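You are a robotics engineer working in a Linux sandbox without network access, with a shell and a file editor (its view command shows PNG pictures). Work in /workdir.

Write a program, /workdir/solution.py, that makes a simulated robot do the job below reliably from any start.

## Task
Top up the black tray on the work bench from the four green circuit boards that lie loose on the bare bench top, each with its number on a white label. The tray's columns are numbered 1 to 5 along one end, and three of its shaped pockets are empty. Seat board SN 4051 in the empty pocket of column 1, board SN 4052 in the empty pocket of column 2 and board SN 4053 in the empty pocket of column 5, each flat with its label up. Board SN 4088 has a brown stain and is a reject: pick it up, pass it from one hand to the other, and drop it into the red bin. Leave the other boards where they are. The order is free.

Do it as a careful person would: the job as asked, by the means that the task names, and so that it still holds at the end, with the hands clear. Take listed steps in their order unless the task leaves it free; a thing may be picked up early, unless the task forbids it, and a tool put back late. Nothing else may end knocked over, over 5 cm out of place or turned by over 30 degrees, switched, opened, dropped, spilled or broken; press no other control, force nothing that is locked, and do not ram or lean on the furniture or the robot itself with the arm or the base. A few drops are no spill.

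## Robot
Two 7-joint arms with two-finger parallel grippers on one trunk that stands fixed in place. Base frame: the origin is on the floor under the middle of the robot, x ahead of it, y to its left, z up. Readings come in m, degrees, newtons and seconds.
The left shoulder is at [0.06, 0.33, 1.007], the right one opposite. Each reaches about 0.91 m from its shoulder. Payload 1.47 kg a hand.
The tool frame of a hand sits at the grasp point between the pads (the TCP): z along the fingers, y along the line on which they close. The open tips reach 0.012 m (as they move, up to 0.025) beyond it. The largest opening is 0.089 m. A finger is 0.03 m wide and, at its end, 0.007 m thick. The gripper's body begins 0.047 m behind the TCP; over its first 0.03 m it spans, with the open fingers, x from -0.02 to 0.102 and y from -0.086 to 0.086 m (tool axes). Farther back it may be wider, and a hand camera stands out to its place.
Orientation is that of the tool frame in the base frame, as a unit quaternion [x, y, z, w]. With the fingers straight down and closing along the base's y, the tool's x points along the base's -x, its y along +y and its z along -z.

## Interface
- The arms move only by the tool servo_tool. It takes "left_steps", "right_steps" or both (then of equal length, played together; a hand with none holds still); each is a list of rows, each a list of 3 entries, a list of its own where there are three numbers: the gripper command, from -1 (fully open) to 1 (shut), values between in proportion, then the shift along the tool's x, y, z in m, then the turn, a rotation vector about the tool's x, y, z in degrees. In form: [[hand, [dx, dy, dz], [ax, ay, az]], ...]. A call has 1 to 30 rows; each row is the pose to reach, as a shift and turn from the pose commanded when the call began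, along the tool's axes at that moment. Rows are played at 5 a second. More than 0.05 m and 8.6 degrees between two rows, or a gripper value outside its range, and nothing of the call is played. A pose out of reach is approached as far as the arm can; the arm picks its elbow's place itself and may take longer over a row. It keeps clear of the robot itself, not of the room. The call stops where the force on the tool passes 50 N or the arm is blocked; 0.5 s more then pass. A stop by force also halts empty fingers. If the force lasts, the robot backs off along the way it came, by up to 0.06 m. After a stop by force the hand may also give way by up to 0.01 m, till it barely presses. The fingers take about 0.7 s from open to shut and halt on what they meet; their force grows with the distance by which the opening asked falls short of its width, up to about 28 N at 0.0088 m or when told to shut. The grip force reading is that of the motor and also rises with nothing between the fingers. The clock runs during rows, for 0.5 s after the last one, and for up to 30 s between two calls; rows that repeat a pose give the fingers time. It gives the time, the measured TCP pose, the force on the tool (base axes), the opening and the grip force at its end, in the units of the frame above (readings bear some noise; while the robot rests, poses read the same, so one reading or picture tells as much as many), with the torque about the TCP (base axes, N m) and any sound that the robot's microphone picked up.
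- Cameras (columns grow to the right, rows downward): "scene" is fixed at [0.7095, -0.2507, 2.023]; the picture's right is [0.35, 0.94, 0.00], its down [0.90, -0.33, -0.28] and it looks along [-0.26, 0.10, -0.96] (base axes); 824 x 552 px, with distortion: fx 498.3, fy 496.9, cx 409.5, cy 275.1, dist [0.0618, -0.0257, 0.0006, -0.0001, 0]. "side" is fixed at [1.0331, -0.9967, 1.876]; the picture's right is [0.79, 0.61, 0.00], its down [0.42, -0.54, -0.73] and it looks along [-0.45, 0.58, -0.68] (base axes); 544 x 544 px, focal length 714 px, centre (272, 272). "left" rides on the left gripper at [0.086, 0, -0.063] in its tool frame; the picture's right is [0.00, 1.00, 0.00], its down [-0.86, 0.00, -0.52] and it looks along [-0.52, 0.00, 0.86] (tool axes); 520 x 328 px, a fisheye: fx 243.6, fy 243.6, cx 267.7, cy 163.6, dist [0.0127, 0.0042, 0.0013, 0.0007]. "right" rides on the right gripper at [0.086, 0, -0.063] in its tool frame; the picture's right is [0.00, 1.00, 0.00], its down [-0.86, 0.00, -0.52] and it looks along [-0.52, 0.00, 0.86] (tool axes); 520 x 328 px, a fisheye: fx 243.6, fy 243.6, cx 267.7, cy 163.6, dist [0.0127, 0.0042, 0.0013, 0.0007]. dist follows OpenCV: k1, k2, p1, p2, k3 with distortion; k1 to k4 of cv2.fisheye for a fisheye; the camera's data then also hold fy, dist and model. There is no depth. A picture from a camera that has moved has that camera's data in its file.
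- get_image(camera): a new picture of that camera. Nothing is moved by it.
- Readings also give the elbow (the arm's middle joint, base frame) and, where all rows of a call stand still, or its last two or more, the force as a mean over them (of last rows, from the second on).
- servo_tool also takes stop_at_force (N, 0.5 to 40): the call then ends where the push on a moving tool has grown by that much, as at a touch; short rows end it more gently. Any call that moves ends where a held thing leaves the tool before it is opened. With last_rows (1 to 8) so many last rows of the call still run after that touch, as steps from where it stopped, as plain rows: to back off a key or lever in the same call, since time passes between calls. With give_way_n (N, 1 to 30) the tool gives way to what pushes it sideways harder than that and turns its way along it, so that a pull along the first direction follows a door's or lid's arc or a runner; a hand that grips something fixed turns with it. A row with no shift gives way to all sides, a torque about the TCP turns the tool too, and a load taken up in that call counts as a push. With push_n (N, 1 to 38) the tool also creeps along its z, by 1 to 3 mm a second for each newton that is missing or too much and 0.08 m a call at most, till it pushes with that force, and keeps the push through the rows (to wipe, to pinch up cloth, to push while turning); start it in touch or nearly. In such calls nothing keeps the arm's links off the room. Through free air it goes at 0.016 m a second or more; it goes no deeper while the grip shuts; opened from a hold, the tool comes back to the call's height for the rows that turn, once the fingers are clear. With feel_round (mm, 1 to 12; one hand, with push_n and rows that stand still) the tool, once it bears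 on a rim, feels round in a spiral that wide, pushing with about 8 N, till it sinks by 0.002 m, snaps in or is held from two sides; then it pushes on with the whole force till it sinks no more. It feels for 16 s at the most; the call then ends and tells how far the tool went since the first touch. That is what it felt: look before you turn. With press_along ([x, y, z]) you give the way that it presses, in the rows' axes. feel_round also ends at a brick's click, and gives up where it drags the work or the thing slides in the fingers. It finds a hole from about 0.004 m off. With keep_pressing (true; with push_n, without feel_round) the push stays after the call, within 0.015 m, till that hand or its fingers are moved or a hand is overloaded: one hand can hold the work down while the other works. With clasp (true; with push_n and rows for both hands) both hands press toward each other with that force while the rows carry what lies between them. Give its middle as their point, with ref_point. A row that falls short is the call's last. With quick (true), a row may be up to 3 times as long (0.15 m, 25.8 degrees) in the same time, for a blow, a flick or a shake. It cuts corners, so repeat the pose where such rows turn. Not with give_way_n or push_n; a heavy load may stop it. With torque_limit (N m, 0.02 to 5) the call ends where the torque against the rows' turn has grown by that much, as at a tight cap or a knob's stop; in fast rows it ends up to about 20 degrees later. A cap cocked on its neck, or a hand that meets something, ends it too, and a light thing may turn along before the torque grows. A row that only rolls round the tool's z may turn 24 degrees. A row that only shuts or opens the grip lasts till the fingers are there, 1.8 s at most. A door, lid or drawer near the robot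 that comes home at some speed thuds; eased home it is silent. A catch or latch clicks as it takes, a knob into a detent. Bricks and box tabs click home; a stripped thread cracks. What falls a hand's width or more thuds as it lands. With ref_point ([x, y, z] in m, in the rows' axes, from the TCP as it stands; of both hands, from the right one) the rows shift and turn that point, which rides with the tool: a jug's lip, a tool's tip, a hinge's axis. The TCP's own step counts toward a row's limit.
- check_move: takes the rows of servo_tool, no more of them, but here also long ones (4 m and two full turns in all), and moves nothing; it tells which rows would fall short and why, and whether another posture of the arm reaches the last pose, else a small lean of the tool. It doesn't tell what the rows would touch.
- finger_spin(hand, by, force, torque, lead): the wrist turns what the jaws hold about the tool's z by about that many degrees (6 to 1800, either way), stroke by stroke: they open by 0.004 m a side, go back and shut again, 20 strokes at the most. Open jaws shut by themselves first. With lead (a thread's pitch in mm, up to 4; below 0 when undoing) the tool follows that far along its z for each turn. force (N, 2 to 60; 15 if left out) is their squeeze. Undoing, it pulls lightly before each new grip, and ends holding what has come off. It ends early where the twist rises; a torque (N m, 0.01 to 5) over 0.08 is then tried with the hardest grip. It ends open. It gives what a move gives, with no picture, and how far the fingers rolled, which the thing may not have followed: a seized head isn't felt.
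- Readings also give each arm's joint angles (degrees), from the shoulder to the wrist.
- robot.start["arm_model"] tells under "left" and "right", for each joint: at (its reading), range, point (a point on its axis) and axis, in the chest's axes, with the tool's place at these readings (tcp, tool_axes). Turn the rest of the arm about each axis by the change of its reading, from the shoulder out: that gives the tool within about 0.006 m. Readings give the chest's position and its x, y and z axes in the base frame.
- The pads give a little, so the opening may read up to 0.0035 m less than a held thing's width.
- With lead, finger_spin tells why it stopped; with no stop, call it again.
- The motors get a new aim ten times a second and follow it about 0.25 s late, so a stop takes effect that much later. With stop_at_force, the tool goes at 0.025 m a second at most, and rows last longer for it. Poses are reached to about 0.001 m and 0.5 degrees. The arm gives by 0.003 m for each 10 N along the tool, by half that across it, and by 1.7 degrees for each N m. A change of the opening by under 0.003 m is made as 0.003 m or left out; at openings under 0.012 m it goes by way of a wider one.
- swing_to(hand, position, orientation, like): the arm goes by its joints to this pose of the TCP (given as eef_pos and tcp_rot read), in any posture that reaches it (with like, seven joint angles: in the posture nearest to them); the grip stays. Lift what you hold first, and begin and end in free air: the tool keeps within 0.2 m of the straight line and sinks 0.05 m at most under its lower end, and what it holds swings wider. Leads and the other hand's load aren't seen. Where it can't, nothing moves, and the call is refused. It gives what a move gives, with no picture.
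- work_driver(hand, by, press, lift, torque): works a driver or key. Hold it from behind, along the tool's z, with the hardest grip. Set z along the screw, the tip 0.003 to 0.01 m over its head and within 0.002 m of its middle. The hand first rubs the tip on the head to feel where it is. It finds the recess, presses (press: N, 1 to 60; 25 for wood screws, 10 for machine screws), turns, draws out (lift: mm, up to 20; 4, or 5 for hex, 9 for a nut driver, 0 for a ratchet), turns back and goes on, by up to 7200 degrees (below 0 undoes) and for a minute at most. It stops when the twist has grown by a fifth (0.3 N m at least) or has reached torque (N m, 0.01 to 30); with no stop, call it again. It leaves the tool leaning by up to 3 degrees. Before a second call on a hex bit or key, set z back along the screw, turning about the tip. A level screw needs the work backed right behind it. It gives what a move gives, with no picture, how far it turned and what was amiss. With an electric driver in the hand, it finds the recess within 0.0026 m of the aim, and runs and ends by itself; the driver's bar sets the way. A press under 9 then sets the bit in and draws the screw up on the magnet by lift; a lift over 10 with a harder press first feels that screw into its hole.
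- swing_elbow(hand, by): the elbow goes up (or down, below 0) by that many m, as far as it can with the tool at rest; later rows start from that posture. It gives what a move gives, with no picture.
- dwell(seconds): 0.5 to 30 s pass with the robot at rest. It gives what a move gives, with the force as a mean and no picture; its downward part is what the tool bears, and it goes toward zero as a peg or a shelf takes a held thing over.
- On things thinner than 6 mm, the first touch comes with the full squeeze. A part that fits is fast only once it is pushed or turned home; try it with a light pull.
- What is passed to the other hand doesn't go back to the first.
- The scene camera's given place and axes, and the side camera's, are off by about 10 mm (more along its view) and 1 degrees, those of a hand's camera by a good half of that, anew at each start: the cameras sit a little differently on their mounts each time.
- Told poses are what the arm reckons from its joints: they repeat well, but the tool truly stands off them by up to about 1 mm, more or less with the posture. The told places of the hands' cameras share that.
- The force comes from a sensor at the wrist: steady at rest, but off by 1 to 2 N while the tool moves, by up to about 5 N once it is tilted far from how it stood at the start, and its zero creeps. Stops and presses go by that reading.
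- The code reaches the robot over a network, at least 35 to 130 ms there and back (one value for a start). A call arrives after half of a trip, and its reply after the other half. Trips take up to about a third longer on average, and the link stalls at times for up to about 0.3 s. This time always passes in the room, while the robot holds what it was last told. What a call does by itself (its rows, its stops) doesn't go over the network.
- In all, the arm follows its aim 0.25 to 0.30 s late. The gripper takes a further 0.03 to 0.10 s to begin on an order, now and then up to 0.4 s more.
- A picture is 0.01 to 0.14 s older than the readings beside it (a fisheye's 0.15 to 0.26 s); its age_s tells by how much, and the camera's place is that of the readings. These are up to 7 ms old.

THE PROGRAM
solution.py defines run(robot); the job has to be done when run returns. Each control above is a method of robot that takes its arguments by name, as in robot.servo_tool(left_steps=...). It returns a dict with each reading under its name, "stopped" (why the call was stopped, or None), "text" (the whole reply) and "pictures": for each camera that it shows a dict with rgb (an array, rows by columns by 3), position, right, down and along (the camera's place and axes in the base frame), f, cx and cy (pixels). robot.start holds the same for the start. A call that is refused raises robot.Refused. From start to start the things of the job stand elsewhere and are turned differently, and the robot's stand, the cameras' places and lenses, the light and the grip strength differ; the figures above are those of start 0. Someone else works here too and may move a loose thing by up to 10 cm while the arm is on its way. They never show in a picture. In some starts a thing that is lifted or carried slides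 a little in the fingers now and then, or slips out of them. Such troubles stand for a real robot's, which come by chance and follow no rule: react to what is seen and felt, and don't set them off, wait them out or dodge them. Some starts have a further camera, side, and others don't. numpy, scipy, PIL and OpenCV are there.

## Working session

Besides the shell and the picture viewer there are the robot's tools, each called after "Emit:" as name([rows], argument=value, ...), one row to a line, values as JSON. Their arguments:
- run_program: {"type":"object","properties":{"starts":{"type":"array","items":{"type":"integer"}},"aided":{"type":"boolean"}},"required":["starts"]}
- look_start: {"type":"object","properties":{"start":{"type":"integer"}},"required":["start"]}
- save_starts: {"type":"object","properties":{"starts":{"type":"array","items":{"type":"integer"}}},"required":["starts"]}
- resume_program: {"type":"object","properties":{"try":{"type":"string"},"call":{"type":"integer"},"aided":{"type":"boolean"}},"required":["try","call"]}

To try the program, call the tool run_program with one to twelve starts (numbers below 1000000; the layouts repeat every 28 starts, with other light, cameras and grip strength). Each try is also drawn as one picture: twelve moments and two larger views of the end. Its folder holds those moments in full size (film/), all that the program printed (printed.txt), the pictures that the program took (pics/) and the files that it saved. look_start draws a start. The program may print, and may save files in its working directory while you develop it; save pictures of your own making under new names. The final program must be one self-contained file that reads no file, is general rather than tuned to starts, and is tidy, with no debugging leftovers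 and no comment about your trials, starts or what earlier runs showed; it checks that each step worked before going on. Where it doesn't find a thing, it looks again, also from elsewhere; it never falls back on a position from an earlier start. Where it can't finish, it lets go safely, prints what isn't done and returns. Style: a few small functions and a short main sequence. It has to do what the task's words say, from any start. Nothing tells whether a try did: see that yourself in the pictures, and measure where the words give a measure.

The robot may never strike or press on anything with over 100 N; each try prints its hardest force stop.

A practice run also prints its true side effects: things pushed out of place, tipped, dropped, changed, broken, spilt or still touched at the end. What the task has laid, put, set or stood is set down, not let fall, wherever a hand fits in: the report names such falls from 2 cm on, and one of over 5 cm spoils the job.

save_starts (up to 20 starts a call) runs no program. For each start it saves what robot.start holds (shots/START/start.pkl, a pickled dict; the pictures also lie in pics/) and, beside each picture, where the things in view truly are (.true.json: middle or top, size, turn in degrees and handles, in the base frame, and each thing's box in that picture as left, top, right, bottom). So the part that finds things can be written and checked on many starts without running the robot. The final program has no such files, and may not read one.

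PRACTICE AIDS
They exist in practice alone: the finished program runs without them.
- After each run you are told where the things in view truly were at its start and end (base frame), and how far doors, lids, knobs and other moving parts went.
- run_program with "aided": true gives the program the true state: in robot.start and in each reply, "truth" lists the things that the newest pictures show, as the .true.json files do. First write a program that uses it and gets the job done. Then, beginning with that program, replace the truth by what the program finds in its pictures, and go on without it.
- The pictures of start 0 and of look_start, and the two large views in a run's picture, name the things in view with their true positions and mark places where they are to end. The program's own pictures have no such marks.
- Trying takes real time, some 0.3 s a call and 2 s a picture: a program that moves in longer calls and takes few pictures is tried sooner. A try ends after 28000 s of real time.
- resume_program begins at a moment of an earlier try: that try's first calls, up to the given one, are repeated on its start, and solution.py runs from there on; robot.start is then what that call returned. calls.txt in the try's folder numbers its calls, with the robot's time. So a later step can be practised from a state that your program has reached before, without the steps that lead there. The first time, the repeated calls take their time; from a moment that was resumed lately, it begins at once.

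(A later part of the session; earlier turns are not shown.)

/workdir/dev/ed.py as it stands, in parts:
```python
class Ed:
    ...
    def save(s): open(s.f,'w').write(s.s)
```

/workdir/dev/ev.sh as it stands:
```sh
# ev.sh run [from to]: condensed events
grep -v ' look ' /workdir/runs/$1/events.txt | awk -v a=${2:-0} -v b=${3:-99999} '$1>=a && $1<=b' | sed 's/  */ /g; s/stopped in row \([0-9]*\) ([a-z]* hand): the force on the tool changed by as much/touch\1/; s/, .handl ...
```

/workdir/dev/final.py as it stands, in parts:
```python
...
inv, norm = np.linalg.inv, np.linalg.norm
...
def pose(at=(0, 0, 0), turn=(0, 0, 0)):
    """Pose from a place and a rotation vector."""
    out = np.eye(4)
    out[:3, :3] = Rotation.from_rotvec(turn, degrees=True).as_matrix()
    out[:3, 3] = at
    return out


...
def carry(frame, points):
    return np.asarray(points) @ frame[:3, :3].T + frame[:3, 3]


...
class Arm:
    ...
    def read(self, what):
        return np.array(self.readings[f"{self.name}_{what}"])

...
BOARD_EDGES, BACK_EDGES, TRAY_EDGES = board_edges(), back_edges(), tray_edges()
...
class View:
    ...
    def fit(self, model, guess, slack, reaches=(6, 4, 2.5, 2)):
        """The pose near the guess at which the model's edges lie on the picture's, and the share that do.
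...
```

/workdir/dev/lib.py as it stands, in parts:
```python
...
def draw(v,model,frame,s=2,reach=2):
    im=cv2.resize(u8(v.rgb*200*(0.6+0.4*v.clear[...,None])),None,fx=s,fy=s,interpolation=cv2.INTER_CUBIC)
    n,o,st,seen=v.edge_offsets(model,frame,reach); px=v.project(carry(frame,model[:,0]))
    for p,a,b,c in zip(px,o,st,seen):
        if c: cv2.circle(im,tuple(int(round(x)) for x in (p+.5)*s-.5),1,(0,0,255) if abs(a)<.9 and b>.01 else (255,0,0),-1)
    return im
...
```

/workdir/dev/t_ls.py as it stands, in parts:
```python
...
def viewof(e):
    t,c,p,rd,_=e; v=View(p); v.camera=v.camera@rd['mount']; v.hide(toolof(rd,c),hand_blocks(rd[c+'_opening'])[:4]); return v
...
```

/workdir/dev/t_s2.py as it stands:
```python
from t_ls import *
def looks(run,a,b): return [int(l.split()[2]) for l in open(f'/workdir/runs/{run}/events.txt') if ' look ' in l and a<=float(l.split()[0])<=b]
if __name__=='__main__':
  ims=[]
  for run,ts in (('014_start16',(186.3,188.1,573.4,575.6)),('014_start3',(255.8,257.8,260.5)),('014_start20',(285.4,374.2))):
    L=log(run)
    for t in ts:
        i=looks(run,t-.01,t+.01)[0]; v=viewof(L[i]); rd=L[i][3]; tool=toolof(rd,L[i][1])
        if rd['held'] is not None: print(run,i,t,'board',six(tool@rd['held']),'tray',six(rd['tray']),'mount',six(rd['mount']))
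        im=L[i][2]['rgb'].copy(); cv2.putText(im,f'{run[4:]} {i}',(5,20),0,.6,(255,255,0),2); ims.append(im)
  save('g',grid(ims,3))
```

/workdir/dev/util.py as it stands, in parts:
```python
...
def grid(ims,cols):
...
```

Emit:
run_program(starts=[301,302,303,304,305,306,307,308,309,310,311,312])

```text
start 301: the program ran to its end; ended at 336 s after 195 calls; force stops 0; side effects: none; picture: runs/022_start301/film.png
truly, at the start (base frame, m): circuit board middle [0.557, 0.587, 0.887], turned -8.0 degrees; rework bin middle [0.523, -0.382, 0.91], turned -139.0 degrees; circuit board middle [0.596, 0.358, 0.887], turned 176.0 degrees; station tray pocket B1 top [0.61, 0.124, 0.911], turned -90.0 degrees; circuit board middle [0.434, 0.264, 0.887], turned 164.0 degrees; station tray pocket B2 top [0.61, 0.05, 0.911], turned -90.0 degrees; circuit board middle [0.774, -0.312, 0.887], turned 129.0 degrees; station tray pocket A5 top [0.498, -0.17, 0.911], turned -90.0 degrees; circuit board middle [0.498, 0.124, 0.918], turned -90.0 degrees; circuit board middle [0.498, 0.051, 0.918], turned -91.0 degrees; circuit board middle [0.498, -0.096, 0.918], turned -90.0 degrees; circuit board middle [0.498, -0.023, 0.918], turned -91.0 degrees; tester power switch middle [0.697, 0.26, 0.966], turned to 0.0 degrees (shut 0.0, open 90.0); circuit board middle [0.61, -0.096, 0.918], turned -90.0 degrees; circuit board middle [0.61, -0.024, 0.918], turned -90.0 degrees; circuit board middle [0.61, -0.17, 0.918], turned -89.0 degrees
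truly, at the end (base frame, m): circuit board middle [0.501, -0.396, 0.891], turned -46.0 degrees; rework bin middle [0.523, -0.382, 0.91], turned -139.0 degrees; circuit board middle [0.611, 0.124, 0.918], turned -90.0 degrees; station tray pocket B1 top [0.61, 0.124, 0.911], turned -90.0 degrees; circuit board middle [0.61, 0.05, 0.918], turned -90.0 degrees; station tray pocket B2 top [0.61, 0.05, 0.911], turned -90.0 degrees; circuit board middle [0.497, -0.172, 0.918], turned -90.0 degrees; station tray pocket A5 top [0.498, -0.17, 0.911], turned -90.0 degrees
truly, parts that move: tester power switch turns from 0 (shut) to 90 (open) degrees: 0 at the start, 0 to 0 on the way, 0 at the end; white near button slides from 0 (shut) to 4 (open) mm: -0 at the start, -0 to -0 on the way, -0 at the end; drive switch turns from 0 (shut) to 90 (open) degrees: 0 at the start, 0 to 0 on the way, 0 at the end; black far button slides from 0 (shut) to 4 (open) mm: -0 at the start, -0 to -0 on the way, -0 at the end; clamp switch turns from 0 (shut) to 90 (open) degrees: 0 at the start, 0 to 0 on the way, 0 at the end; red stop button slides from 0 (shut) to 7 (open) mm: 0 at the start, 0 to 0 on the way, 0 at the end; green start button slides from 0 (shut) to 4 (open) mm: -0 at the start, -0 to -0 on the way, -0 at the end; test probes slides from 0 (shut) to 3 (open) mm: -0 at the start, -0 to -0 on the way, -0 at the end
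done 4052 108
done 4053 178
done 4051 241
done 4088 331

start 302: the program ran to its end; ended at 348 s after 197 calls; force stops 0; side effects: none; picture: runs/022_start302/film.png
truly, at the start (base frame, m): circuit board middle [0.432, 0.337, 0.887], turned 38.0 degrees; rework bin middle [0.479, -0.447, 0.91], turned -1.0 degrees; circuit board middle [0.557, 0.194, 0.887], turned 13.0 degrees; station tray pocket B1 top [0.61, -0.009, 0.911], turned -90.0 degrees; circuit board middle [0.434, 0.142, 0.887], turned -82.0 degrees; station tray pocket B2 top [0.61, -0.083, 0.911], turned -90.0 degrees; circuit board middle [0.78, -0.565, 0.887], turned -40.0 degrees; station tray pocket A5 top [0.498, -0.303, 0.911], turned -90.0 degrees; circuit board middle [0.498, -0.009, 0.918], turned -90.0 degrees; circuit board middle [0.498, -0.082, 0.918], turned -91.0 degrees; circuit board middle [0.498, -0.229, 0.918], turned -90.0 degrees; circuit board middle [0.498, -0.156, 0.918], turned -91.0 degrees; tester power switch middle [0.697, 0.21, 0.966], turned to 0.0 degrees (shut 0.0, open 90.0); circuit board middle [0.61, -0.229, 0.918], turned -90.0 degrees; circuit board middle [0.61, -0.157, 0.918], turned -90.0 degrees
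truly, at the end (base frame, m): circuit board middle [0.462, -0.45, 0.891], turned -83.0 degrees; rework bin middle [0.479, -0.447, 0.91], turned -1.0 degrees; circuit board middle [0.611, -0.01, 0.918], turned -90.0 degrees; station tray pocket B1 top [0.61, -0.009, 0.911], turned -90.0 degrees; circuit board middle [0.61, -0.081, 0.918], turned -90.0 degrees; station tray pocket B2 top [0.61, -0.083, 0.911], turned -90.0 degrees; circuit board middle [0.498, -0.303, 0.918], turned -89.0 degrees; station tray pocket A5 top [0.498, -0.303, 0.911], turned -90.0 degrees
truly, parts that move: tester power switch turns from 0 (shut) to 90 (open) degrees: 0 at the start, 0 to 0 on the way, 0 at the end; green start button slides from 0 (shut) to 4 (open) mm: -0 at the start, -0 to -0 on the way, -0 at the end; white near button slides from 0 (shut) to 4 (open) mm: -0 at the start, -0 to -0 on the way, -0 at the end; black far button slides from 0 (shut) to 4 (open) mm: -0 at the start, -0 to -0 on the way, -0 at the end; red stop button slides from 0 (shut) to 7 (open) mm: 0 at the start, 0 to 0 on the way, 0 at the end; drive switch turns from 0 (shut) to 90 (open) degrees: 0 at the start, 0 to 0 on the way, 0 at the end; clamp switch turns from 0 (shut) to 90 (open) degrees: 0 at the start, 0 to 0 on the way, 0 at the end; red air valve turns from 0 (shut) to 90 (open) degrees: 0 at the start, 0 to 0 on the way, 0 at the end
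done 4052 116
done 4051 194
done 4053 248
done 4088 344

start 303: the program ran to its end; ended at 376 s after 211 calls; force stops 0; side effects: none; picture: runs/022_start303/film.png
truly, at the start (base frame, m): circuit board middle [0.47, 0.4, 0.887], turned 122.0 degrees; rework bin middle [0.515, -0.405, 0.91], turned 177.0 degrees; circuit board middle [0.644, 0.266, 0.887], turned -169.0 degrees; station tray pocket B1 top [0.66, 0.071, 0.911], turned -90.0 degrees; circuit board middle [0.54, 0.22, 0.887], turned -110.0 degrees; station tray pocket B2 top [0.66, -0.003, 0.911], turned -90.0 degrees; circuit board middle [0.796, -0.408, 0.887], turned 24.0 degrees; station tray pocket A5 top [0.548, -0.223, 0.911], turned -90.0 degrees; circuit board middle [0.548, -0.149, 0.918], turned -90.0 degrees; circuit board middle [0.548, -0.076, 0.918], turned -91.0 degrees; circuit board middle [0.548, -0.002, 0.918], turned -91.0 degrees; circuit board middle [0.548, 0.071, 0.918], turned -90.0 degrees; circuit board middle [0.66, -0.149, 0.918], turned -90.0 degrees; circuit board middle [0.66, -0.077, 0.918], turned -90.0 degrees; circuit board middle [0.66, -0.223, 0.918], turned -89.0 degrees
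truly, at the end (base frame, m): circuit board middle [0.489, -0.412, 0.891], turned -85.0 degrees; rework bin middle [0.515, -0.405, 0.91], turned 177.0 degrees; circuit board middle [0.66, 0.07, 0.918], turned -90.0 degrees; station tray pocket B1 top [0.66, 0.071, 0.911], turned -90.0 degrees; circuit board middle [0.66, -0.003, 0.918], turned -90.0 degrees; station tray pocket B2 top [0.66, -0.003, 0.911], turned -90.0 degrees; circuit board middle [0.548, -0.223, 0.918], turned -89.0 degrees; station tray pocket A5 top [0.548, -0.223, 0.911], turned -90.0 degrees
truly, parts that move: green start button slides from 0 (shut) to 4 (open) mm: -0 at the start, -0 to -0 on the way, -0 at the end; white near button slides from 0 (shut) to 4 (open) mm: -0 at the start, -0 to -0 on the way, -0 at the end; black far button slides from 0 (shut) to 4 (open) mm: -0 at the start, -0 to -0 on the way, -0 at the end; drive switch turns from 0 (shut) to 90 (open) degrees: 0 at the start, 0 to 0 on the way, 0 at the end; clamp switch turns from 0 (shut) to 90 (open) degrees: 0 at the start, 0 to 0 on the way, 0 at the end; red stop button slides from 0 (shut) to 7 (open) mm: 0 at the start, 0 to 0 on the way, 0 at the end; tester power switch turns from 0 (shut) to 90 (open) degrees: 0 at the start, 0 to 0 on the way, 0 at the end
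done 4052 110
done 4053 166
done 4051 284
done 4088 371

start 304: the program ran to its end; ended at 333 s after 196 calls; force stops 0; side effects: none; picture: runs/022_start304/film.png
truly, at the start (base frame, m): circuit board middle [0.446, 0.47, 0.887], turned 122.0 degrees; rework bin middle [0.445, -0.403, 0.91], turned 24.0 degrees; circuit board middle [0.574, 0.373, 0.887], turned 124.0 degrees; station tray pocket B1 top [0.61, 0.096, 0.914], turned -90.0 degrees; circuit board middle [0.514, 0.214, 0.887], turned 99.0 degrees; station tray pocket B2 top [0.61, 0.023, 0.913], turned -90.0 degrees; circuit board middle [0.739, -0.427, 0.887], turned 110.0 degrees; station tray pocket A5 top [0.498, -0.198, 0.911], turned -90.0 degrees; circuit board middle [0.498, 0.096, 0.92], turned -90.0 degrees; circuit board middle [0.498, -0.124, 0.919], turned -90.0 degrees; circuit board middle [0.498, -0.05, 0.919], turned -91.0 degrees; circuit board middle [0.498, 0.023, 0.92], turned -91.0 degrees; circuit board middle [0.61, -0.123, 0.919], turned -90.0 degrees; circuit board middle [0.61, -0.197, 0.918], turned -89.0 degrees; circuit board middle [0.61, -0.051, 0.919], turned -90.0 degrees; tester power switch middle [0.697, 0.21, 0.966], turned to 0.0 degrees (shut 0.0, open 90.0)
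truly, at the end (base frame, m): circuit board middle [0.428, -0.414, 0.891], turned -64.0 degrees; rework bin middle [0.445, -0.403, 0.91], turned 24.0 degrees; circuit board middle [0.61, 0.096, 0.92], turned -90.0 degrees; station tray pocket B1 top [0.61, 0.096, 0.914], turned -90.0 degrees; circuit board middle [0.61, 0.025, 0.92], turned -90.0 degrees; station tray pocket B2 top [0.61, 0.023, 0.913], turned -90.0 degrees; circuit board middle [0.497, -0.199, 0.918], turned -90.0 degrees; station tray pocket A5 top [0.498, -0.198, 0.911], turned -90.0 degrees
truly, parts that move: tester power switch turns from 0 (shut) to 90 (open) degrees: 0 at the start, 0 to 0 on the way, 0 at the end; green start button slides from 0 (shut) to 4 (open) mm: -0 at the start, -0 to -0 on the way, -0 at the end; white near button slides from 0 (shut) to 4 (open) mm: -0 at the start, -0 to -0 on the way, -0 at the end; drive switch turns from 0 (shut) to 90 (open) degrees: 0 at the start, 0 to 0 on the way, 0 at the end; black far button slides from 0 (shut) to 4 (open) mm: -0 at the start, -0 to -0 on the way, -0 at the end; clamp switch turns from 0 (shut) to 90 (open) degrees: 0 at the start, 0 to 0 on the way, 0 at the end; red stop button slides from 0 (shut) to 7 (open) mm: 0 at the start, 0 to 0 on the way, 0 at the end; yellow read button slides from 0 (shut) to 4 (open) mm: -0 at the start, -0 to -0 on the way, -0 at the end
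done 4052 104
done 4053 171
done 4051 241
done 4088 328

start 305: the program ran to its end; ended at 503 s after 278 calls; force stops 0; side effects: none; picture: runs/022_start305/film.png
truly, at the start (base frame, m): circuit board middle [0.632, 0.438, 0.887], turned 11.0 degrees; rework bin middle [0.508, -0.486, 0.91], turned -171.0 degrees; circuit board middle [0.519, 0.171, 0.887], turned -128.0 degrees; station tray pocket B1 top [0.61, 0.041, 0.914], turned -90.0 degrees; circuit board middle [0.417, 0.172, 0.887], turned 1.0 degrees; station tray pocket B2 top [0.61, -0.033, 0.913], turned -90.0 degrees; circuit board middle [0.671, -0.523, 0.887], turned -83.0 degrees; station tray pocket A5 top [0.498, -0.253, 0.911], turned -90.0 degrees; circuit board middle [0.498, 0.041, 0.92], turned -90.0 degrees; circuit board middle [0.498, -0.179, 0.919], turned -90.0 degrees; circuit board middle [0.498, -0.033, 0.92], turned -91.0 degrees; circuit board middle [0.498, -0.106, 0.919], turned -91.0 degrees; tester power switch middle [0.697, 0.16, 0.966], turned to 0.0 degrees (shut 0.0, open 90.0); circuit board middle [0.61, -0.179, 0.919], turned -90.0 degrees; circuit board middle [0.61, -0.253, 0.918], turned -89.0 degrees
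truly, at the end (base frame, m): circuit board middle [0.482, -0.484, 0.891], turned -87.0 degrees; rework bin middle [0.508, -0.486, 0.91], turned -171.0 degrees; circuit board middle [0.611, 0.04, 0.92], turned -90.0 degrees; station tray pocket B1 top [0.61, 0.041, 0.914], turned -90.0 degrees; circuit board middle [0.61, -0.032, 0.92], turned -90.0 degrees; station tray pocket B2 top [0.61, -0.033, 0.913], turned -90.0 degrees; circuit board middle [0.498, -0.255, 0.918], turned -91.0 degrees; station tray pocket A5 top [0.498, -0.253, 0.911], turned -90.0 degrees
truly, parts that move: tester power switch turns from 0 (shut) to 90 (open) degrees: 0 at the start, 0 to 0 on the way, 0 at the end; green start button slides from 0 (shut) to 4 (open) mm: -0 at the start, -0 to -0 on the way, -0 at the end; white near button slides from 0 (shut) to 4 (open) mm: -0 at the start, -0 to -0 on the way, -0 at the end; black far button slides from 0 (shut) to 4 (open) mm: -0 at the start, -0 to -0 on the way, -0 at the end; red stop button slides from 0 (shut) to 7 (open) mm: 0 at the start, 0 to 0 on the way, 0 at the end; drive switch turns from 0 (shut) to 90 (open) degrees: 0 at the start, 0 to 0 on the way, 0 at the end; clamp switch turns from 0 (shut) to 90 (open) degrees: 0 at the start, 0 to 0 on the way, 0 at the end; yellow read button slides from 0 (shut) to 4 (open) mm: -0 at the start, -0 to -0 on the way, -0 at the end
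Setback: the tray is not where it was expected
done 4052 145
Setback: the board slipped out of the left hand
Setback: the tray is not where it was expected
done 4051 312
done 4053 405
done 4088 499

start 306: the program ran to its end; ended at 402 s after 219 calls; force stops 0; side effects: none; picture: runs/022_start306/film.png
truly, at the start (base frame, m): circuit board middle [0.491, 0.499, 0.887], turned 31.0 degrees; rework bin middle [0.46, -0.399, 0.91], turned 180.0 degrees; circuit board middle [0.563, 0.287, 0.887], turned -167.0 degrees; station tray pocket B1 top [0.61, 0.048, 0.911], turned -90.0 degrees; circuit board middle [0.446, 0.276, 0.887], turned -41.0 degrees; station tray pocket B2 top [0.61, -0.026, 0.911], turned -90.0 degrees; circuit board middle [0.774, -0.467, 0.887], turned 101.0 degrees; station tray pocket A5 top [0.498, -0.246, 0.911], turned -90.0 degrees; circuit board middle [0.498, -0.172, 0.918], turned -90.0 degrees; circuit board middle [0.498, -0.099, 0.918], turned -91.0 degrees; circuit board middle [0.498, 0.048, 0.918], turned -90.0 degrees; circuit board middle [0.498, -0.025, 0.918], turned -91.0 degrees; circuit board middle [0.61, -0.172, 0.918], turned -90.0 degrees; circuit board middle [0.61, -0.246, 0.918], turned -89.0 degrees; circuit board middle [0.61, -0.1, 0.918], turned -90.0 degrees; station tray middle [0.66, -0.099, 0.917], turned -90.0 degrees
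truly, at the end (base frame, m): circuit board middle [0.434, -0.4, 0.891], turned -81.0 degrees; rework bin middle [0.459, -0.399, 0.91], turned 180.0 degrees; circuit board middle [0.61, 0.047, 0.918], turned -91.0 degrees; station tray pocket B1 top [0.61, 0.048, 0.911], turned -90.0 degrees; circuit board middle [0.61, -0.026, 0.918], turned -90.0 degrees; station tray pocket B2 top [0.61, -0.026, 0.911], turned -90.0 degrees; circuit board middle [0.499, -0.247, 0.918], turned -91.0 degrees; station tray pocket A5 top [0.498, -0.246, 0.911], turned -90.0 degrees
truly, parts that move: green start button slides from 0 (shut) to 4 (open) mm: -0 at the start, -0 to -0 on the way, -0 at the end; black far button slides from 0 (shut) to 4 (open) mm: -0 at the start, -0 to -0 on the way, -0 at the end; white near button slides from 0 (shut) to 4 (open) mm: -0 at the start, -0 to -0 on the way, -0 at the end; red stop button slides from 0 (shut) to 7 (open) mm: 0 at the start, 0 to 0 on the way, 0 at the end; clamp switch turns from 0 (shut) to 90 (open) degrees: 0 at the start, 0 to 0 on the way, 0 at the end; drive switch turns from 0 (shut) to 90 (open) degrees: 0 at the start, 0 to 0 on the way, 0 at the end; red air valve turns from 0 (shut) to 90 (open) degrees: 0 at the start, 0 to 0 on the way, 0 at the end; tester power switch turns from 0 (shut) to 90 (open) degrees: 0 at the start, 0 to 0 on the way, 0 at the end
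done 4053 93
done 4052 170
Setback: the board is not where it was expected
done 4051 300
done 4088 398

start 307: the program ran to its end; ended at 475 s after 261 calls; force stops 0; side effects: none; picture: runs/022_start307/film.png
truly, at the start (base frame, m): circuit board middle [0.471, 0.398, 0.887], turned 115.0 degrees; rework bin middle [0.495, -0.458, 0.91], turned -177.0 degrees; circuit board middle [0.623, 0.242, 0.887], turned 161.0 degrees; station tray pocket B1 top [0.66, -0.017, 0.911], turned -90.0 degrees; circuit board middle [0.488, 0.27, 0.887], turned 15.0 degrees; station tray pocket B2 top [0.66, -0.091, 0.911], turned -90.0 degrees; circuit board middle [0.83, -0.504, 0.887], turned -104.0 degrees; station tray pocket A5 top [0.548, -0.311, 0.911], turned -90.0 degrees; circuit board middle [0.548, -0.017, 0.918], turned -90.0 degrees; circuit board middle [0.548, -0.164, 0.918], turned -91.0 degrees; circuit board middle [0.548, -0.237, 0.918], turned -90.0 degrees; circuit board middle [0.548, -0.09, 0.918], turned -91.0 degrees; circuit board middle [0.66, -0.165, 0.918], turned -90.0 degrees; circuit board middle [0.66, -0.237, 0.918], turned -90.0 degrees; circuit board middle [0.66, -0.311, 0.918], turned -89.0 degrees; tester power switch middle [0.747, 0.21, 0.966], turned to 0.0 degrees (shut 0.0, open 90.0)
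truly, at the end (base frame, m): circuit board middle [0.472, -0.462, 0.891], turned -77.0 degrees; rework bin middle [0.494, -0.458, 0.91], turned -177.0 degrees; circuit board middle [0.661, -0.018, 0.918], turned -90.0 degrees; station tray pocket B1 top [0.66, -0.017, 0.911], turned -90.0 degrees; circuit board middle [0.661, -0.092, 0.918], turned -90.0 degrees; station tray pocket B2 top [0.66, -0.091, 0.911], turned -90.0 degrees; circuit board middle [0.548, -0.311, 0.918], turned -90.0 degrees; station tray pocket A5 top [0.548, -0.311, 0.911], turned -90.0 degrees
truly, parts that move: tester power switch turns from 0 (shut) to 90 (open) degrees: 0 at the start, 0 to 0 on the way, 0 at the end; green start button slides from 0 (shut) to 4 (open) mm: -0 at the start, -0 to -0 on the way, -0 at the end; white near button slides from 0 (shut) to 4 (open) mm: -0 at the start, -0 to -0 on the way, -0 at the end; black far button slides from 0 (shut) to 4 (open) mm: -0 at the start, -0 to -0 on the way, -0 at the end; red stop button slides from 0 (shut) to 7 (open) mm: 0 at the start, 0 to 0 on the way, 0 at the end; drive switch turns from 0 (shut) to 90 (open) degrees: 0 at the start, 0 to 0 on the way, 0 at the end; clamp switch turns from 0 (shut) to 90 (open) degrees: 0 at the start, 0 to 0 on the way, 0 at the end; tester lid turns from 0 (shut) to 100 (open) degrees: 100 at the start, 100 to 100 on the way, 100 at the end
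done 4053 90
done 4051 214
Setback: the board is not where it was expected
done 4052 337
done 4088 470

start 308: the program ran to its end; ended at 400 s after 223 calls; force stops 0; side effects: none; picture: runs/022_start308/film.png
truly, at the start (base frame, m): circuit board middle [0.469, 0.354, 0.887], turned 158.0 degrees; rework bin middle [0.46, -0.452, 0.91], turned 180.0 degrees; circuit board middle [0.533, 0.225, 0.887], turned -175.0 degrees; station tray pocket B1 top [0.61, -0.005, 0.911], turned -90.0 degrees; circuit board middle [0.43, 0.122, 0.887], turned 83.0 degrees; station tray pocket B2 top [0.61, -0.079, 0.911], turned -90.0 degrees; circuit board middle [0.742, -0.493, 0.887], turned -159.0 degrees; station tray pocket A5 top [0.498, -0.299, 0.911], turned -90.0 degrees; circuit board middle [0.498, -0.005, 0.918], turned -90.0 degrees; circuit board middle [0.498, -0.225, 0.918], turned -90.0 degrees; circuit board middle [0.498, -0.078, 0.918], turned -91.0 degrees; circuit board middle [0.498, -0.152, 0.918], turned -91.0 degrees; tester power switch middle [0.697, 0.21, 0.966], turned to 0.0 degrees (shut 0.0, open 90.0); circuit board middle [0.61, -0.225, 0.918], turned -90.0 degrees; circuit board middle [0.61, -0.299, 0.918], turned -89.0 degrees; circuit board middle [0.61, -0.153, 0.918], turned -90.0 degrees
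truly, at the end (base frame, m): circuit board middle [0.431, -0.451, 0.891], turned -92.0 degrees; rework bin middle [0.46, -0.452, 0.91], turned 180.0 degrees; circuit board middle [0.61, -0.006, 0.918], turned -91.0 degrees; station tray pocket B1 top [0.61, -0.005, 0.911], turned -90.0 degrees; circuit board middle [0.61, -0.079, 0.918], turned -91.0 degrees; station tray pocket B2 top [0.61, -0.079, 0.911], turned -90.0 degrees; circuit board middle [0.498, -0.3, 0.918], turned -91.0 degrees; station tray pocket A5 top [0.498, -0.299, 0.911], turned -90.0 degrees
truly, parts that move: tester power switch turns from 0 (shut) to 90 (open) degrees: 0 at the start, 0 to 0 on the way, 0 at the end; green start button slides from 0 (shut) to 4 (open) mm: -0 at the start, -0 to -0 on the way, -0 at the end; white near button slides from 0 (shut) to 4 (open) mm: -0 at the start, -0 to -0 on the way, -0 at the end; black far button slides from 0 (shut) to 4 (open) mm: -0 at the start, -0 to -0 on the way, -0 at the end; red stop button slides from 0 (shut) to 7 (open) mm: 0 at the start, 0 to 0 on the way, 0 at the end; drive switch turns from 0 (shut) to 90 (open) degrees: 0 at the start, 0 to 0 on the way, 0 at the end; clamp switch turns from 0 (shut) to 90 (open) degrees: 0 at the start, 0 to 0 on the way, 0 at the end; test probes slides from 0 (shut) to 3 (open) mm: -0 at the start, -0 to -0 on the way, -0 at the end
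done 4052 160
done 4053 213
done 4051 296
done 4088 395

start 309: the program ran to its end; ended at 467 s after 279 calls; force stops 0; side effects: none; picture: runs/022_start309/film.png
truly, at the start (base frame, m): circuit board middle [0.404, 0.585, 0.887], turned -14.0 degrees; rework bin middle [0.443, -0.363, 0.91], turned 91.0 degrees; circuit board middle [0.585, 0.224, 0.887], turned -157.0 degrees; station tray pocket B1 top [0.631, 0.087, 0.911], turned -90.0 degrees; circuit board middle [0.615, 0.356, 0.887], turned -34.0 degrees; station tray pocket B2 top [0.631, 0.014, 0.911], turned -90.0 degrees; circuit board middle [0.74, -0.466, 0.887], turned -95.0 degrees; station tray pocket A5 top [0.519, -0.207, 0.911], turned -90.0 degrees; circuit board middle [0.519, -0.133, 0.918], turned -90.0 degrees; circuit board middle [0.519, 0.088, 0.918], turned -90.0 degrees; circuit board middle [0.519, -0.06, 0.918], turned -91.0 degrees; circuit board middle [0.519, 0.014, 0.918], turned -91.0 degrees; circuit board middle [0.631, -0.133, 0.918], turned -90.0 degrees; circuit board middle [0.632, -0.206, 0.918], turned -89.0 degrees; circuit board middle [0.631, -0.061, 0.918], turned -90.0 degrees; tester power switch middle [0.697, 0.26, 0.966], turned to 0.0 degrees (shut 0.0, open 90.0)
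truly, at the end (base frame, m): circuit board middle [0.442, -0.388, 0.891], turned 12.0 degrees; rework bin middle [0.443, -0.363, 0.91], turned 91.0 degrees; circuit board middle [0.63, 0.089, 0.918], turned -91.0 degrees; station tray pocket B1 top [0.631, 0.087, 0.911], turned -90.0 degrees; circuit board middle [0.632, 0.013, 0.918], turned -90.0 degrees; station tray pocket B2 top [0.631, 0.014, 0.911], turned -90.0 degrees; circuit board middle [0.519, -0.207, 0.918], turned -90.0 degrees; station tray pocket A5 top [0.519, -0.207, 0.911], turned -90.0 degrees
truly, parts that move: tester power switch turns from 0 (shut) to 90 (open) degrees: 0 at the start, 0 to 0 on the way, 0 at the end; green start button slides from 0 (shut) to 4 (open) mm: -0 at the start, -0 to -0 on the way, -0 at the end; white near button slides from 0 (shut) to 4 (open) mm: -0 at the start, -0 to -0 on the way, -0 at the end; black far button slides from 0 (shut) to 4 (open) mm: -0 at the start, -0 to -0 on the way, -0 at the end; drive switch turns from 0 (shut) to 90 (open) degrees: 0 at the start, 0 to 0 on the way, 0 at the end; clamp switch turns from 0 (shut) to 90 (open) degrees: 0 at the start, 0 to 0 on the way, 0 at the end; red stop button slides from 0 (shut) to 7 (open) mm: 0 at the start, 0 to 0 on the way, 0 at the end; red air valve turns from 0 (shut) to 90 (open) degrees: 0 at the start, 0 to 0 on the way, 0 at the end
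done 4051 136
Setback: board SN 4053 does not lie flat in its pocket
done 4053 256
done 4052 369
done 4088 462

start 310: the program ran to its end; ended at 352 s after 200 calls; force stops 0; side effects: none; picture: runs/022_start310/film.png
truly, at the start (base frame, m): circuit board middle [0.585, 0.378, 0.887], turned 35.0 degrees; rework bin middle [0.46, -0.395, 0.91], turned 180.0 degrees; circuit board middle [0.564, 0.246, 0.887], turned 156.0 degrees; station tray pocket B1 top [0.61, 0.052, 0.911], turned -90.0 degrees; circuit board middle [0.429, 0.388, 0.887], turned -29.0 degrees; station tray pocket B2 top [0.61, -0.022, 0.911], turned -90.0 degrees; circuit board middle [0.792, -0.492, 0.887], turned 144.0 degrees; station tray pocket A5 top [0.498, -0.242, 0.911], turned -90.0 degrees; circuit board middle [0.498, -0.168, 0.918], turned -90.0 degrees; circuit board middle [0.498, -0.095, 0.918], turned -91.0 degrees; circuit board middle [0.498, -0.021, 0.918], turned -91.0 degrees; circuit board middle [0.498, 0.052, 0.918], turned -90.0 degrees; circuit board middle [0.61, -0.168, 0.918], turned -90.0 degrees; circuit board middle [0.61, -0.096, 0.918], turned -90.0 degrees; circuit board middle [0.61, -0.242, 0.918], turned -89.0 degrees; station tray middle [0.66, -0.095, 0.917], turned -90.0 degrees
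truly, at the end (base frame, m): circuit board middle [0.436, -0.395, 0.891], turned -79.0 degrees; rework bin middle [0.459, -0.395, 0.91], turned 180.0 degrees; circuit board middle [0.61, 0.051, 0.918], turned -90.0 degrees; station tray pocket B1 top [0.61, 0.052, 0.911], turned -90.0 degrees; circuit board middle [0.609, -0.023, 0.918], turned -91.0 degrees; station tray pocket B2 top [0.61, -0.022, 0.911], turned -90.0 degrees; circuit board middle [0.499, -0.243, 0.918], turned -90.0 degrees; station tray pocket A5 top [0.498, -0.242, 0.911], turned -90.0 degrees
truly, parts that move: green start button slides from 0 (shut) to 4 (open) mm: -0 at the start, -0 to -0 on the way, -0 at the end; white near button slides from 0 (shut) to 4 (open) mm: -0 at the start, -0 to -0 on the way, -0 at the end; black far button slides from 0 (shut) to 4 (open) mm: -0 at the start, -0 to -0 on the way, -0 at the end; drive switch turns from 0 (shut) to 90 (open) degrees: 0 at the start, 0 to 0 on the way, 0 at the end; clamp switch turns from 0 (shut) to 90 (open) degrees: 0 at the start, 0 to 0 on the way, 0 at the end; red stop button slides from 0 (shut) to 7 (open) mm: 0 at the start, 0 to 0 on the way, 0 at the end; tester power switch turns from 0 (shut) to 90 (open) degrees: 0 at the start, 0 to 0 on the way, 0 at the end; red air valve turns from 0 (shut) to 90 (open) degrees: 0 at the start, 0 to 0 on the way, 0 at the end
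done 4051 107
done 4053 175
done 4088 269
done 4052 344

start 311: the program ran to its end; ended at 669 s after 374 calls; force stops 0; side effects: none; picture: runs/022_start311/film.png
truly, at the start (base frame, m): circuit board middle [0.486, 0.56, 0.887], turned 73.0 degrees; rework bin middle [0.46, -0.402, 0.91], turned -122.0 degrees; circuit board middle [0.577, 0.366, 0.887], turned 98.0 degrees; station tray pocket B1 top [0.61, 0.082, 0.911], turned -90.0 degrees; circuit board middle [0.586, 0.23, 0.887], turned -129.0 degrees; station tray pocket B2 top [0.61, 0.008, 0.911], turned -90.0 degrees; circuit board middle [0.669, -0.43, 0.887], turned 5.0 degrees; station tray pocket A5 top [0.498, -0.212, 0.911], turned -90.0 degrees; circuit board middle [0.498, 0.082, 0.918], turned -90.0 degrees; circuit board middle [0.498, 0.009, 0.918], turned -91.0 degrees; circuit board middle [0.498, -0.138, 0.918], turned -90.0 degrees; circuit board middle [0.498, -0.065, 0.918], turned -91.0 degrees; tester power switch middle [0.697, 0.21, 0.966], turned to 0.0 degrees (shut 0.0, open 90.0)
truly, at the end (base frame, m): circuit board middle [0.446, -0.422, 0.891], turned -19.0 degrees; rework bin middle [0.46, -0.403, 0.91], turned -122.0 degrees; circuit board middle [0.61, 0.081, 0.918], turned -90.0 degrees; station tray pocket B1 top [0.61, 0.082, 0.911], turned -90.0 degrees; circuit board middle [0.611, 0.008, 0.918], turned -91.0 degrees; station tray pocket B2 top [0.61, 0.008, 0.911], turned -90.0 degrees; circuit board middle [0.498, -0.212, 0.918], turned -90.0 degrees; station tray pocket A5 top [0.498, -0.212, 0.911], turned -90.0 degrees
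truly, parts that move: tester power switch turns from 0 (shut) to 90 (open) degrees: 0 at the start, 0 to 0 on the way, 0 at the end; green start button slides from 0 (shut) to 4 (open) mm: -0 at the start, -0 to -0 on the way, -0 at the end; white near button slides from 0 (shut) to 4 (open) mm: -0 at the start, -0 to -0 on the way, -0 at the end; black far button slides from 0 (shut) to 4 (open) mm: -0 at the start, -0 to -0 on the way, -0 at the end; red stop button slides from 0 (shut) to 7 (open) mm: 0 at the start, 0 to 0 on the way, 0 at the end; drive switch turns from 0 (shut) to 90 (open) degrees: 0 at the start, 0 to 0 on the way, 0 at the end; clamp switch turns from 0 (shut) to 90 (open) degrees: 0 at the start, 0 to 0 on the way, 0 at the end; test probes slides from 0 (shut) to 3 (open) mm: -0 at the start, -0 to -0 on the way, -0 at the end
Setback: the board is not where it was expected
done 4052 212
done 4053 290
Setback: the board slipped out of the left hand
Setback: the board slipped out of the left hand
done 4051 500
Setback: the board slipped out of the left hand
done 4088 664

start 312: the program ran to its end; ended at 657 s after 364 calls; force stops 0; side effects: none; picture: runs/022_start312/film.png
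truly, at the start (base frame, m): circuit board middle [0.59, 0.502, 0.887], turned 115.0 degrees; rework bin middle [0.51, -0.407, 0.91], turned -180.0 degrees; circuit board middle [0.618, 0.39, 0.887], turned -75.0 degrees; station tray pocket B1 top [0.66, 0.04, 0.911], turned -90.0 degrees; circuit board middle [0.569, 0.179, 0.887], turned -52.0 degrees; station tray pocket B2 top [0.66, -0.033, 0.911], turned -90.0 degrees; circuit board middle [0.704, -0.391, 0.887], turned 24.0 degrees; station tray pocket A5 top [0.548, -0.254, 0.911], turned -90.0 degrees; circuit board middle [0.548, -0.18, 0.918], turned -90.0 degrees; circuit board middle [0.548, -0.107, 0.918], turned -91.0 degrees; circuit board middle [0.548, -0.033, 0.918], turned -91.0 degrees; circuit board middle [0.548, 0.041, 0.918], turned -90.0 degrees; circuit board middle [0.66, -0.18, 0.918], turned -90.0 degrees; circuit board middle [0.66, -0.108, 0.918], turned -90.0 degrees
truly, at the end (base frame, m): circuit board middle [0.49, -0.412, 0.891], turned -100.0 degrees; rework bin middle [0.509, -0.407, 0.91], turned -180.0 degrees; circuit board middle [0.659, 0.04, 0.918], turned -90.0 degrees; station tray pocket B1 top [0.66, 0.04, 0.911], turned -90.0 degrees; circuit board middle [0.662, -0.034, 0.918], turned -90.0 degrees; station tray pocket B2 top [0.66, -0.033, 0.911], turned -90.0 degrees; circuit board middle [0.547, -0.253, 0.918], turned -90.0 degrees; station tray pocket A5 top [0.548, -0.254, 0.911], turned -90.0 degrees
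truly, parts that move: white near button slides from 0 (shut) to 4 (open) mm: -0 at the start, -0 to -0 on the way, -0 at the end; black far button slides from 0 (shut) to 4 (open) mm: -0 at the start, -0 to -0 on the way, -0 at the end; drive switch turns from 0 (shut) to 90 (open) degrees: 0 at the start, 0 to 0 on the way, 0 at the end; clamp switch turns from 0 (shut) to 90 (open) degrees: 0 at the start, 0 to 0 on the way, 0 at the end; red stop button slides from 0 (shut) to 7 (open) mm: 0 at the start, 0 to 0 on the way, 0 at the end; green start button slides from 0 (shut) to 4 (open) mm: -0 at the start, -0 to -0 on the way, -0 at the end; tester power switch turns from 0 (shut) to 90 (open) degrees: 0 at the start, 0 to 0 on the way, 0 at the end; test probes slides from 0 (shut) to 3 (open) mm: -0 at the start, -0 to -0 on the way, -0 at the end
Setback: the board slipped out of the right hand
done 4053 201
done 4052 288
Setback: the board slipped out of the left hand
Setback: the board slipped out of the left hand
done 4051 540
done 4088 653
```

```bash
cd /workdir/dev
sh ev.sh 022_start305 0 260; echo; sh ev.sh 022_start309 136 260
```

```text
 32.8 TROUBLE the tray is not where it was expected ['fit_tray', 'survey', 'step', 'attempt']
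 50.9 survey tray [ 667.6 -105.3 914.1 0.9 0.5 -179.7] bin [ 511.6 -480.3 883.1 0. 0. 8. ] boards [[519, 169, 144], [673, -525, -173], [628, 437, -77], [417, 172, -89]]
 66.9 loose [417. 172. 913.] [417.8 171.1 881.5 1.4 -2.5 -88.7]
 78.6 read [1.03 0. 0.86 2.41]
 78.6 IDENT 4052 [415.7 171.6 880.6 1.4 -1.5 -88.9]
 78.6 PICK right [415.7 171.6 880.6 1.4 -1.5 -88.9] 90/-10 2.2 goal [ 56. -73.5 8. 0. 0. 0. ]
 107.3 opening right 0.0173 [-0.3 -0.1 0.3]
 108.5 hold change [ 0.2 0.6 0.1 -0.4 -0.4 0.6] share 0.65
 108.5 LEAN right 8 [ 57.28 0.64 0.94 7.5 6.54 -55.09]
 114.7 hold change [-1.4 1.1 2.4 -0.2 1.5 -0.6] share 0.61
 114.7 align [-2.7 1.4 45.5 -0.7 2. -0.6]
 116.9 hold change [ 0.2 -0.1 -0.2 -0.1 -0.6 -0. ] share 0.62
 116.9 align [ 0. -0.1 24. -0.1 -0.6 0.3]
 118.9 STOP right ['seat'] stopped in row 6 (right hand): the force on the tool changed by as muc [-0.1 0. 0.4] [ 0.6423 -0.0175 0.9614] []
 118.9 hold change [ 0.1 -0.5 -0.5 0.7 -0.2 0.4] share 0.6
 118.9 align [ 0.1 -0.9 16.1 0.5 -0.4 0.2]
 120.6 hold change [-0.1 0.6 0.2 -0.2 0.1 -0.2] share 0.6
 120.6 align [-1.2 1.7 25.4 -0.4 0. -0. ]
 145.2 read [0.61 0. 0.32 1.55]
 145.2 SEATED 4052 [ 0.6 1. 1.8 -0.7 -0.3 -0.8]
 145.2 DONE 4052
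 149.4 loose [519. 170. 912.] [520.3 169.7 884.8 -3.5 7. 142.3]
 159.2 read [0. 0.84 0.84 2.54]
 159.2 IDENT 4051 [518.3 169.7 880.4 0.3 0.3 142.2]
 159.2 PICK left [518.3 169.7 880.4 0.3 0.3 142.2] 90/10 1.5 goal [ 56. -147. 8. -0. 0. 0.]
 176.0 opening left 0.0168 [-0.4 -0.1 -0.1]
 177.2 hold change [ 0.2 -0.2 0.6 -0.2 -0. -0.3] share 0.67
 179.1 TROUBLE the board slipped out of the left hand ['travel', 'convey', 'seat']
 179.1 STOP left ['travel', 'convey', 'seat'] stopped in row 5 (left hand): the held thing left the tool; the comman [-0.1 -0.3 -0.3] [0.5508 0.1565 1.0182] ['heard: thud
 200.4 TROUBLE the tray is not where it was expected ['fit_tray', 'survey', 'step', 'attempt']
 217.7 survey tray [ 666.4 -105.8 913.3 0.8 0.3 -179.7] bin [ 510.4 -483.8 882.3 0. 0. 8. ] boards [[515, 169, 138], [627, 434, -77], [671, -525, -173]]
 235.6 loose [518. 170. 912.] [516.7 170.3 881.1 0.2 1.1 137.6]
 246.3 read [0. 1.04 0.97 2.58]
 246.3 IDENT 4051 [515.5 169.8 880.1 0.6 -0.4 137.3]
 246.3 PICK left [515.5 169.8 880.1 0.6 -0.4 137.3] 0/-20 1.6 goal [ 56. -147. 8. -0. -0. -0.]

 136.2 read [0. 0.17 0.24 1.44]
 136.2 SEATED 4051 [ 2.3 -0.8 1.1 -0.6 -1.1 -0.5]
 136.2 DONE 4051
 150.3 loose [ 739. -463. 910.] [ 740. -464.2 881. 1.6 0.7 175.4]
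 160.2 read [0.88 0.45 0. 1.72]
 160.2 IDENT 4053 [ 739.8 -464.8 880.1 0.6 0.3 175.3]
 160.2 PICK right [ 739.8 -464.8 880.1 0.6 0.3 175.3] 180/20 2.8 goal [168. 147. 8. 0. 0. 0.]
 173.8 opening right 0.0352 [0. 0.2 0.4]
 175.0 hold change [-2.3 -1.4 2.6 0.7 0.3 0.2] share 0.79
 179.4 hold change [ 0.1 0.1 -0.2 -0. 0.1 0.1] share 0.79
 179.4 align [-0.4 -1.4 39.8 -0. 0.3 -0.4]
 181.2 hold change [-0.5 -0.3 0.5 0. 0.5 0.1] share 0.81
 181.2 align [-1.2 0.1 26.2 -0.1 0.8 0.1]
 193.6 TROUBLE board SN 4053 does not lie flat in its pocket ['seat', 'attempt']
 212.8 survey tray [ 686. -58.5 911.5 0.1 0.1 -180. ] bin [ 443. -355.5 880.5 0. 0. 88. ] boards [[613, 358, -126], [403, 586, -108]]
 217.1 loose [ 518. -206. 910.] [ 515.5 -205.5 919.2 16.4 0.5 178.4]
 226.5 read [0.92 0.59 0. 1.95]
 226.5 IDENT 4053 [ 514.8 -206.4 918.6 15.3 1.1 179.3]
 226.5 PICK right [ 514.8 -206.4 918.6 15.3 1.1 179.3] 180/10 5.3 goal [168. 147. 8. -0. 0. 0.]
 236.9 STOP right ['pick'] stopped in row 8 (right hand): the force on the tool changed by as muc [ 0.5 -0.1 0.8] [ 0.5564 -0.1965 0.9481] []
 238.6 opening right 0.0347 [ 0.6 -0.8 3. ]
 239.8 hold change [-0.5 -2. 0.8 0.4 0.9 0.3] share 0.73
 242.2 hold change [-0.1 -0. -0.4 -0. -0.6 -0.2] share 0.75
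 242.2 align [ 0.2 -0.7 41.5 -0.1 -0.7 0.1]
 244.1 hold change [ 0.5 -0.1 -0.5 -0.2 -0.4 0. ] share 0.73
 244.1 align [ 0.7 1.3 23.8 -0.2 -0.4 -0.1]
 256.4 read [0.13 0.1 0. 1.24]
 256.4 SEATED 4053 [-0.6 0.3 -1. -0. -1.5 0.1]
 256.4 DONE 4053
```

```bash
cd /workdir/dev; cat > t_x.py <<'E'
from t_s2 import *
run='022_start305'; L=log(run); ims=[]
for t in (32.8,50.9,200.4,217.7):
    i=looks(run,t-.01,t+.01)[-1]; v=viewof(L[i]); rough=L[i][3]['tray']
    toward = carry(inv(rough), v.camera[:3, 3]) - TRAY_EDGES[:, 0]
    rims = TRAY_EDGES[(toward * TRAY_EDGES[:, 2]).sum(1) < 0.15 * toward[:, 2]]
    fits=sorted([v.fit(rims,rough@pose((.009*x,.012*y,0)),[8,8,15,1,1,2],(10,6,4,2.5,2)) for x in range(-4,5) for y in range(-2,3)],key=lambda f:-f[1])
    print(i,L[i][1],'rough',six(rough),[round(f[1],2) for f in fits[::4]],six(fits[0][0]))
    ims.append(draw(v,rims,fits[0][0],1.5))
save('g',grid(ims,2))
E
python t_x.py
```

```text
3 right rough [ 664.5 -141.3  911.     0.     0.   180. ] [np.float64(0.44), np.float64(0.4), np.float64(0.35), np.float64(0.34), np.float64(0.31), np.float64(0.28), np.float64(0.26), np.float64(0.26), np.float64(0.25), np.float64(0.23), np.float64(0.19), np.float64(0.14)] [ 668.6 -164.7  899.6    0.5   -2.8 -179.8]
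5 right rough [ 664.7 -141.5  911.    -0.    -0.  -180. ] [np.float64(0.99), np.float64(0.38), np.float64(0.37), np.float64(0.34), np.float64(0.32), np.float64(0.3), np.float64(0.28), np.float64(0.27), np.float64(0.24), np.float64(0.23), np.float64(0.21), np.float64(0.13)] [ 667.6 -105.3  914.1    0.9    0.4 -179.7]
20 right rough [ 664.4 -141.2  911.     0.     0.   180. ] [np.float64(0.44), np.float64(0.38), np.float64(0.36), np.float64(0.33), np.float64(0.29), np.float64(0.28), np.float64(0.27), np.float64(0.26), np.float64(0.24), np.float64(0.23), np.float64(0.19), np.float64(0.16)] [ 668.9 -164.2  899.3    0.4   -2.7 -179.7]
22 right rough [ 664.4 -141.2  911.     0.     0.   180. ] [np.float64(0.86), np.float64(0.4), np.float64(0.35), np.float64(0.34), np.float64(0.32), np.float64(0.31), np.float64(0.29), np.float64(0.28), np.float64(0.26), np.float64(0.24), np.float64(0.22), np.float64(0.16)] [ 666.4 -105.8  913.3    0.8    0.3 -179.7]
```

View /workdir/dev/v/g.png

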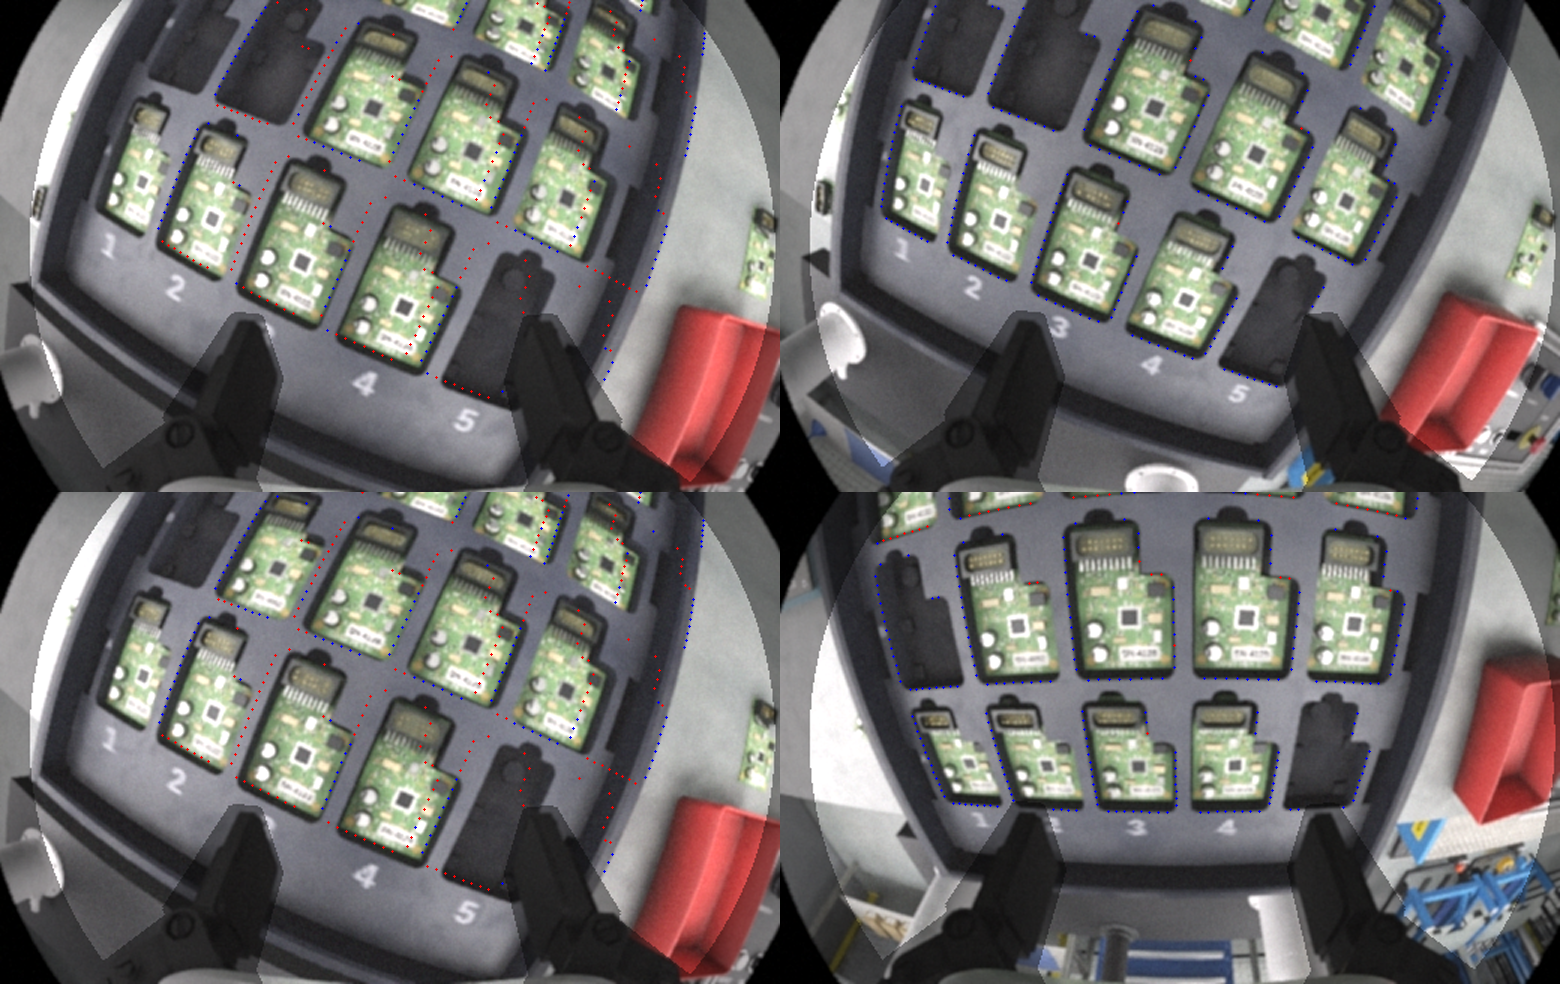

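```bash
cd /workdir/dev; cat > t_x.py <<'E'
from t_s2 import *
import glob,os
rows=[]
for d in sorted(glob.glob('/workdir/runs/0[12]*/log.pkl')):
    run=d.split('/')[-2]
    if run[:3] not in ('014','015','016','020','022'): continue
    L=log(run); E=open(f'/workdir/runs/{run}/events.txt').read().split('\n')
    k=[j for j,l in enumerate(E) if 'survey tray' in l][0]
    i=int(E[k-1].split()[2]); rough=L[i][3]['tray']; t=np.array(E[k].split('[')[1].split(']')[0].split(),float)
    rows.append(t[:3]-rough[:3,3]*1000)
    v=viewof(L[i]); tray=pose(t[:3]/1000,t[3:])
    def sh(g):
        toward = carry(inv(g), v.camera[:3, 3]) - TRAY_EDGES[:, 0]
        rims = TRAY_EDGES[(toward * TRAY_EDGES[:, 2]).sum(1) < 0.15 * toward[:, 2]]
        return round(v.fit(rims,g,[8,8,15,1,1,2],(10,6,4,2.5,2))[1],2)
    rows[-1]=np.r_[rows[-1],[sh(tray@pose(s)) for s in ((0,0,0),(0,.0735,0),(0,-.0735,0),(.112,0,0),(-.112,0,0))]]
rows=np.array(rows); print(len(rows)); print(rows.mean(0),rows.std(0),rows.min(0),rows.max(0),sep='\n'); print(np.sort(np.abs(rows[:,0]))[-6:],np.sort(np.abs(rows[:,1]))[-6:]); print((rows[:,3:4]-rows[:,4:]).min(0))
E
python t_x.py
```

```text
50
[-2.7856 -0.099   1.17    0.9132  0.8034  0.787   0.7374  0.9146]
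[11.59   11.9355  1.041   0.0481  0.0598  0.0443  0.0426  0.0519]
[-27.7349 -27.2754  -0.6      0.82     0.68     0.71     0.67     0.8   ]
[22.9977 36.1667  3.9     1.      0.92    0.88    0.86    1.    ]
[20.2568 21.9319 22.9977 23.2599 24.2898 27.7349] [16.0182 18.1566 26.1555 26.3555 27.2754 36.1667]
[ 0.02  0.09  0.08 -0.05]
```

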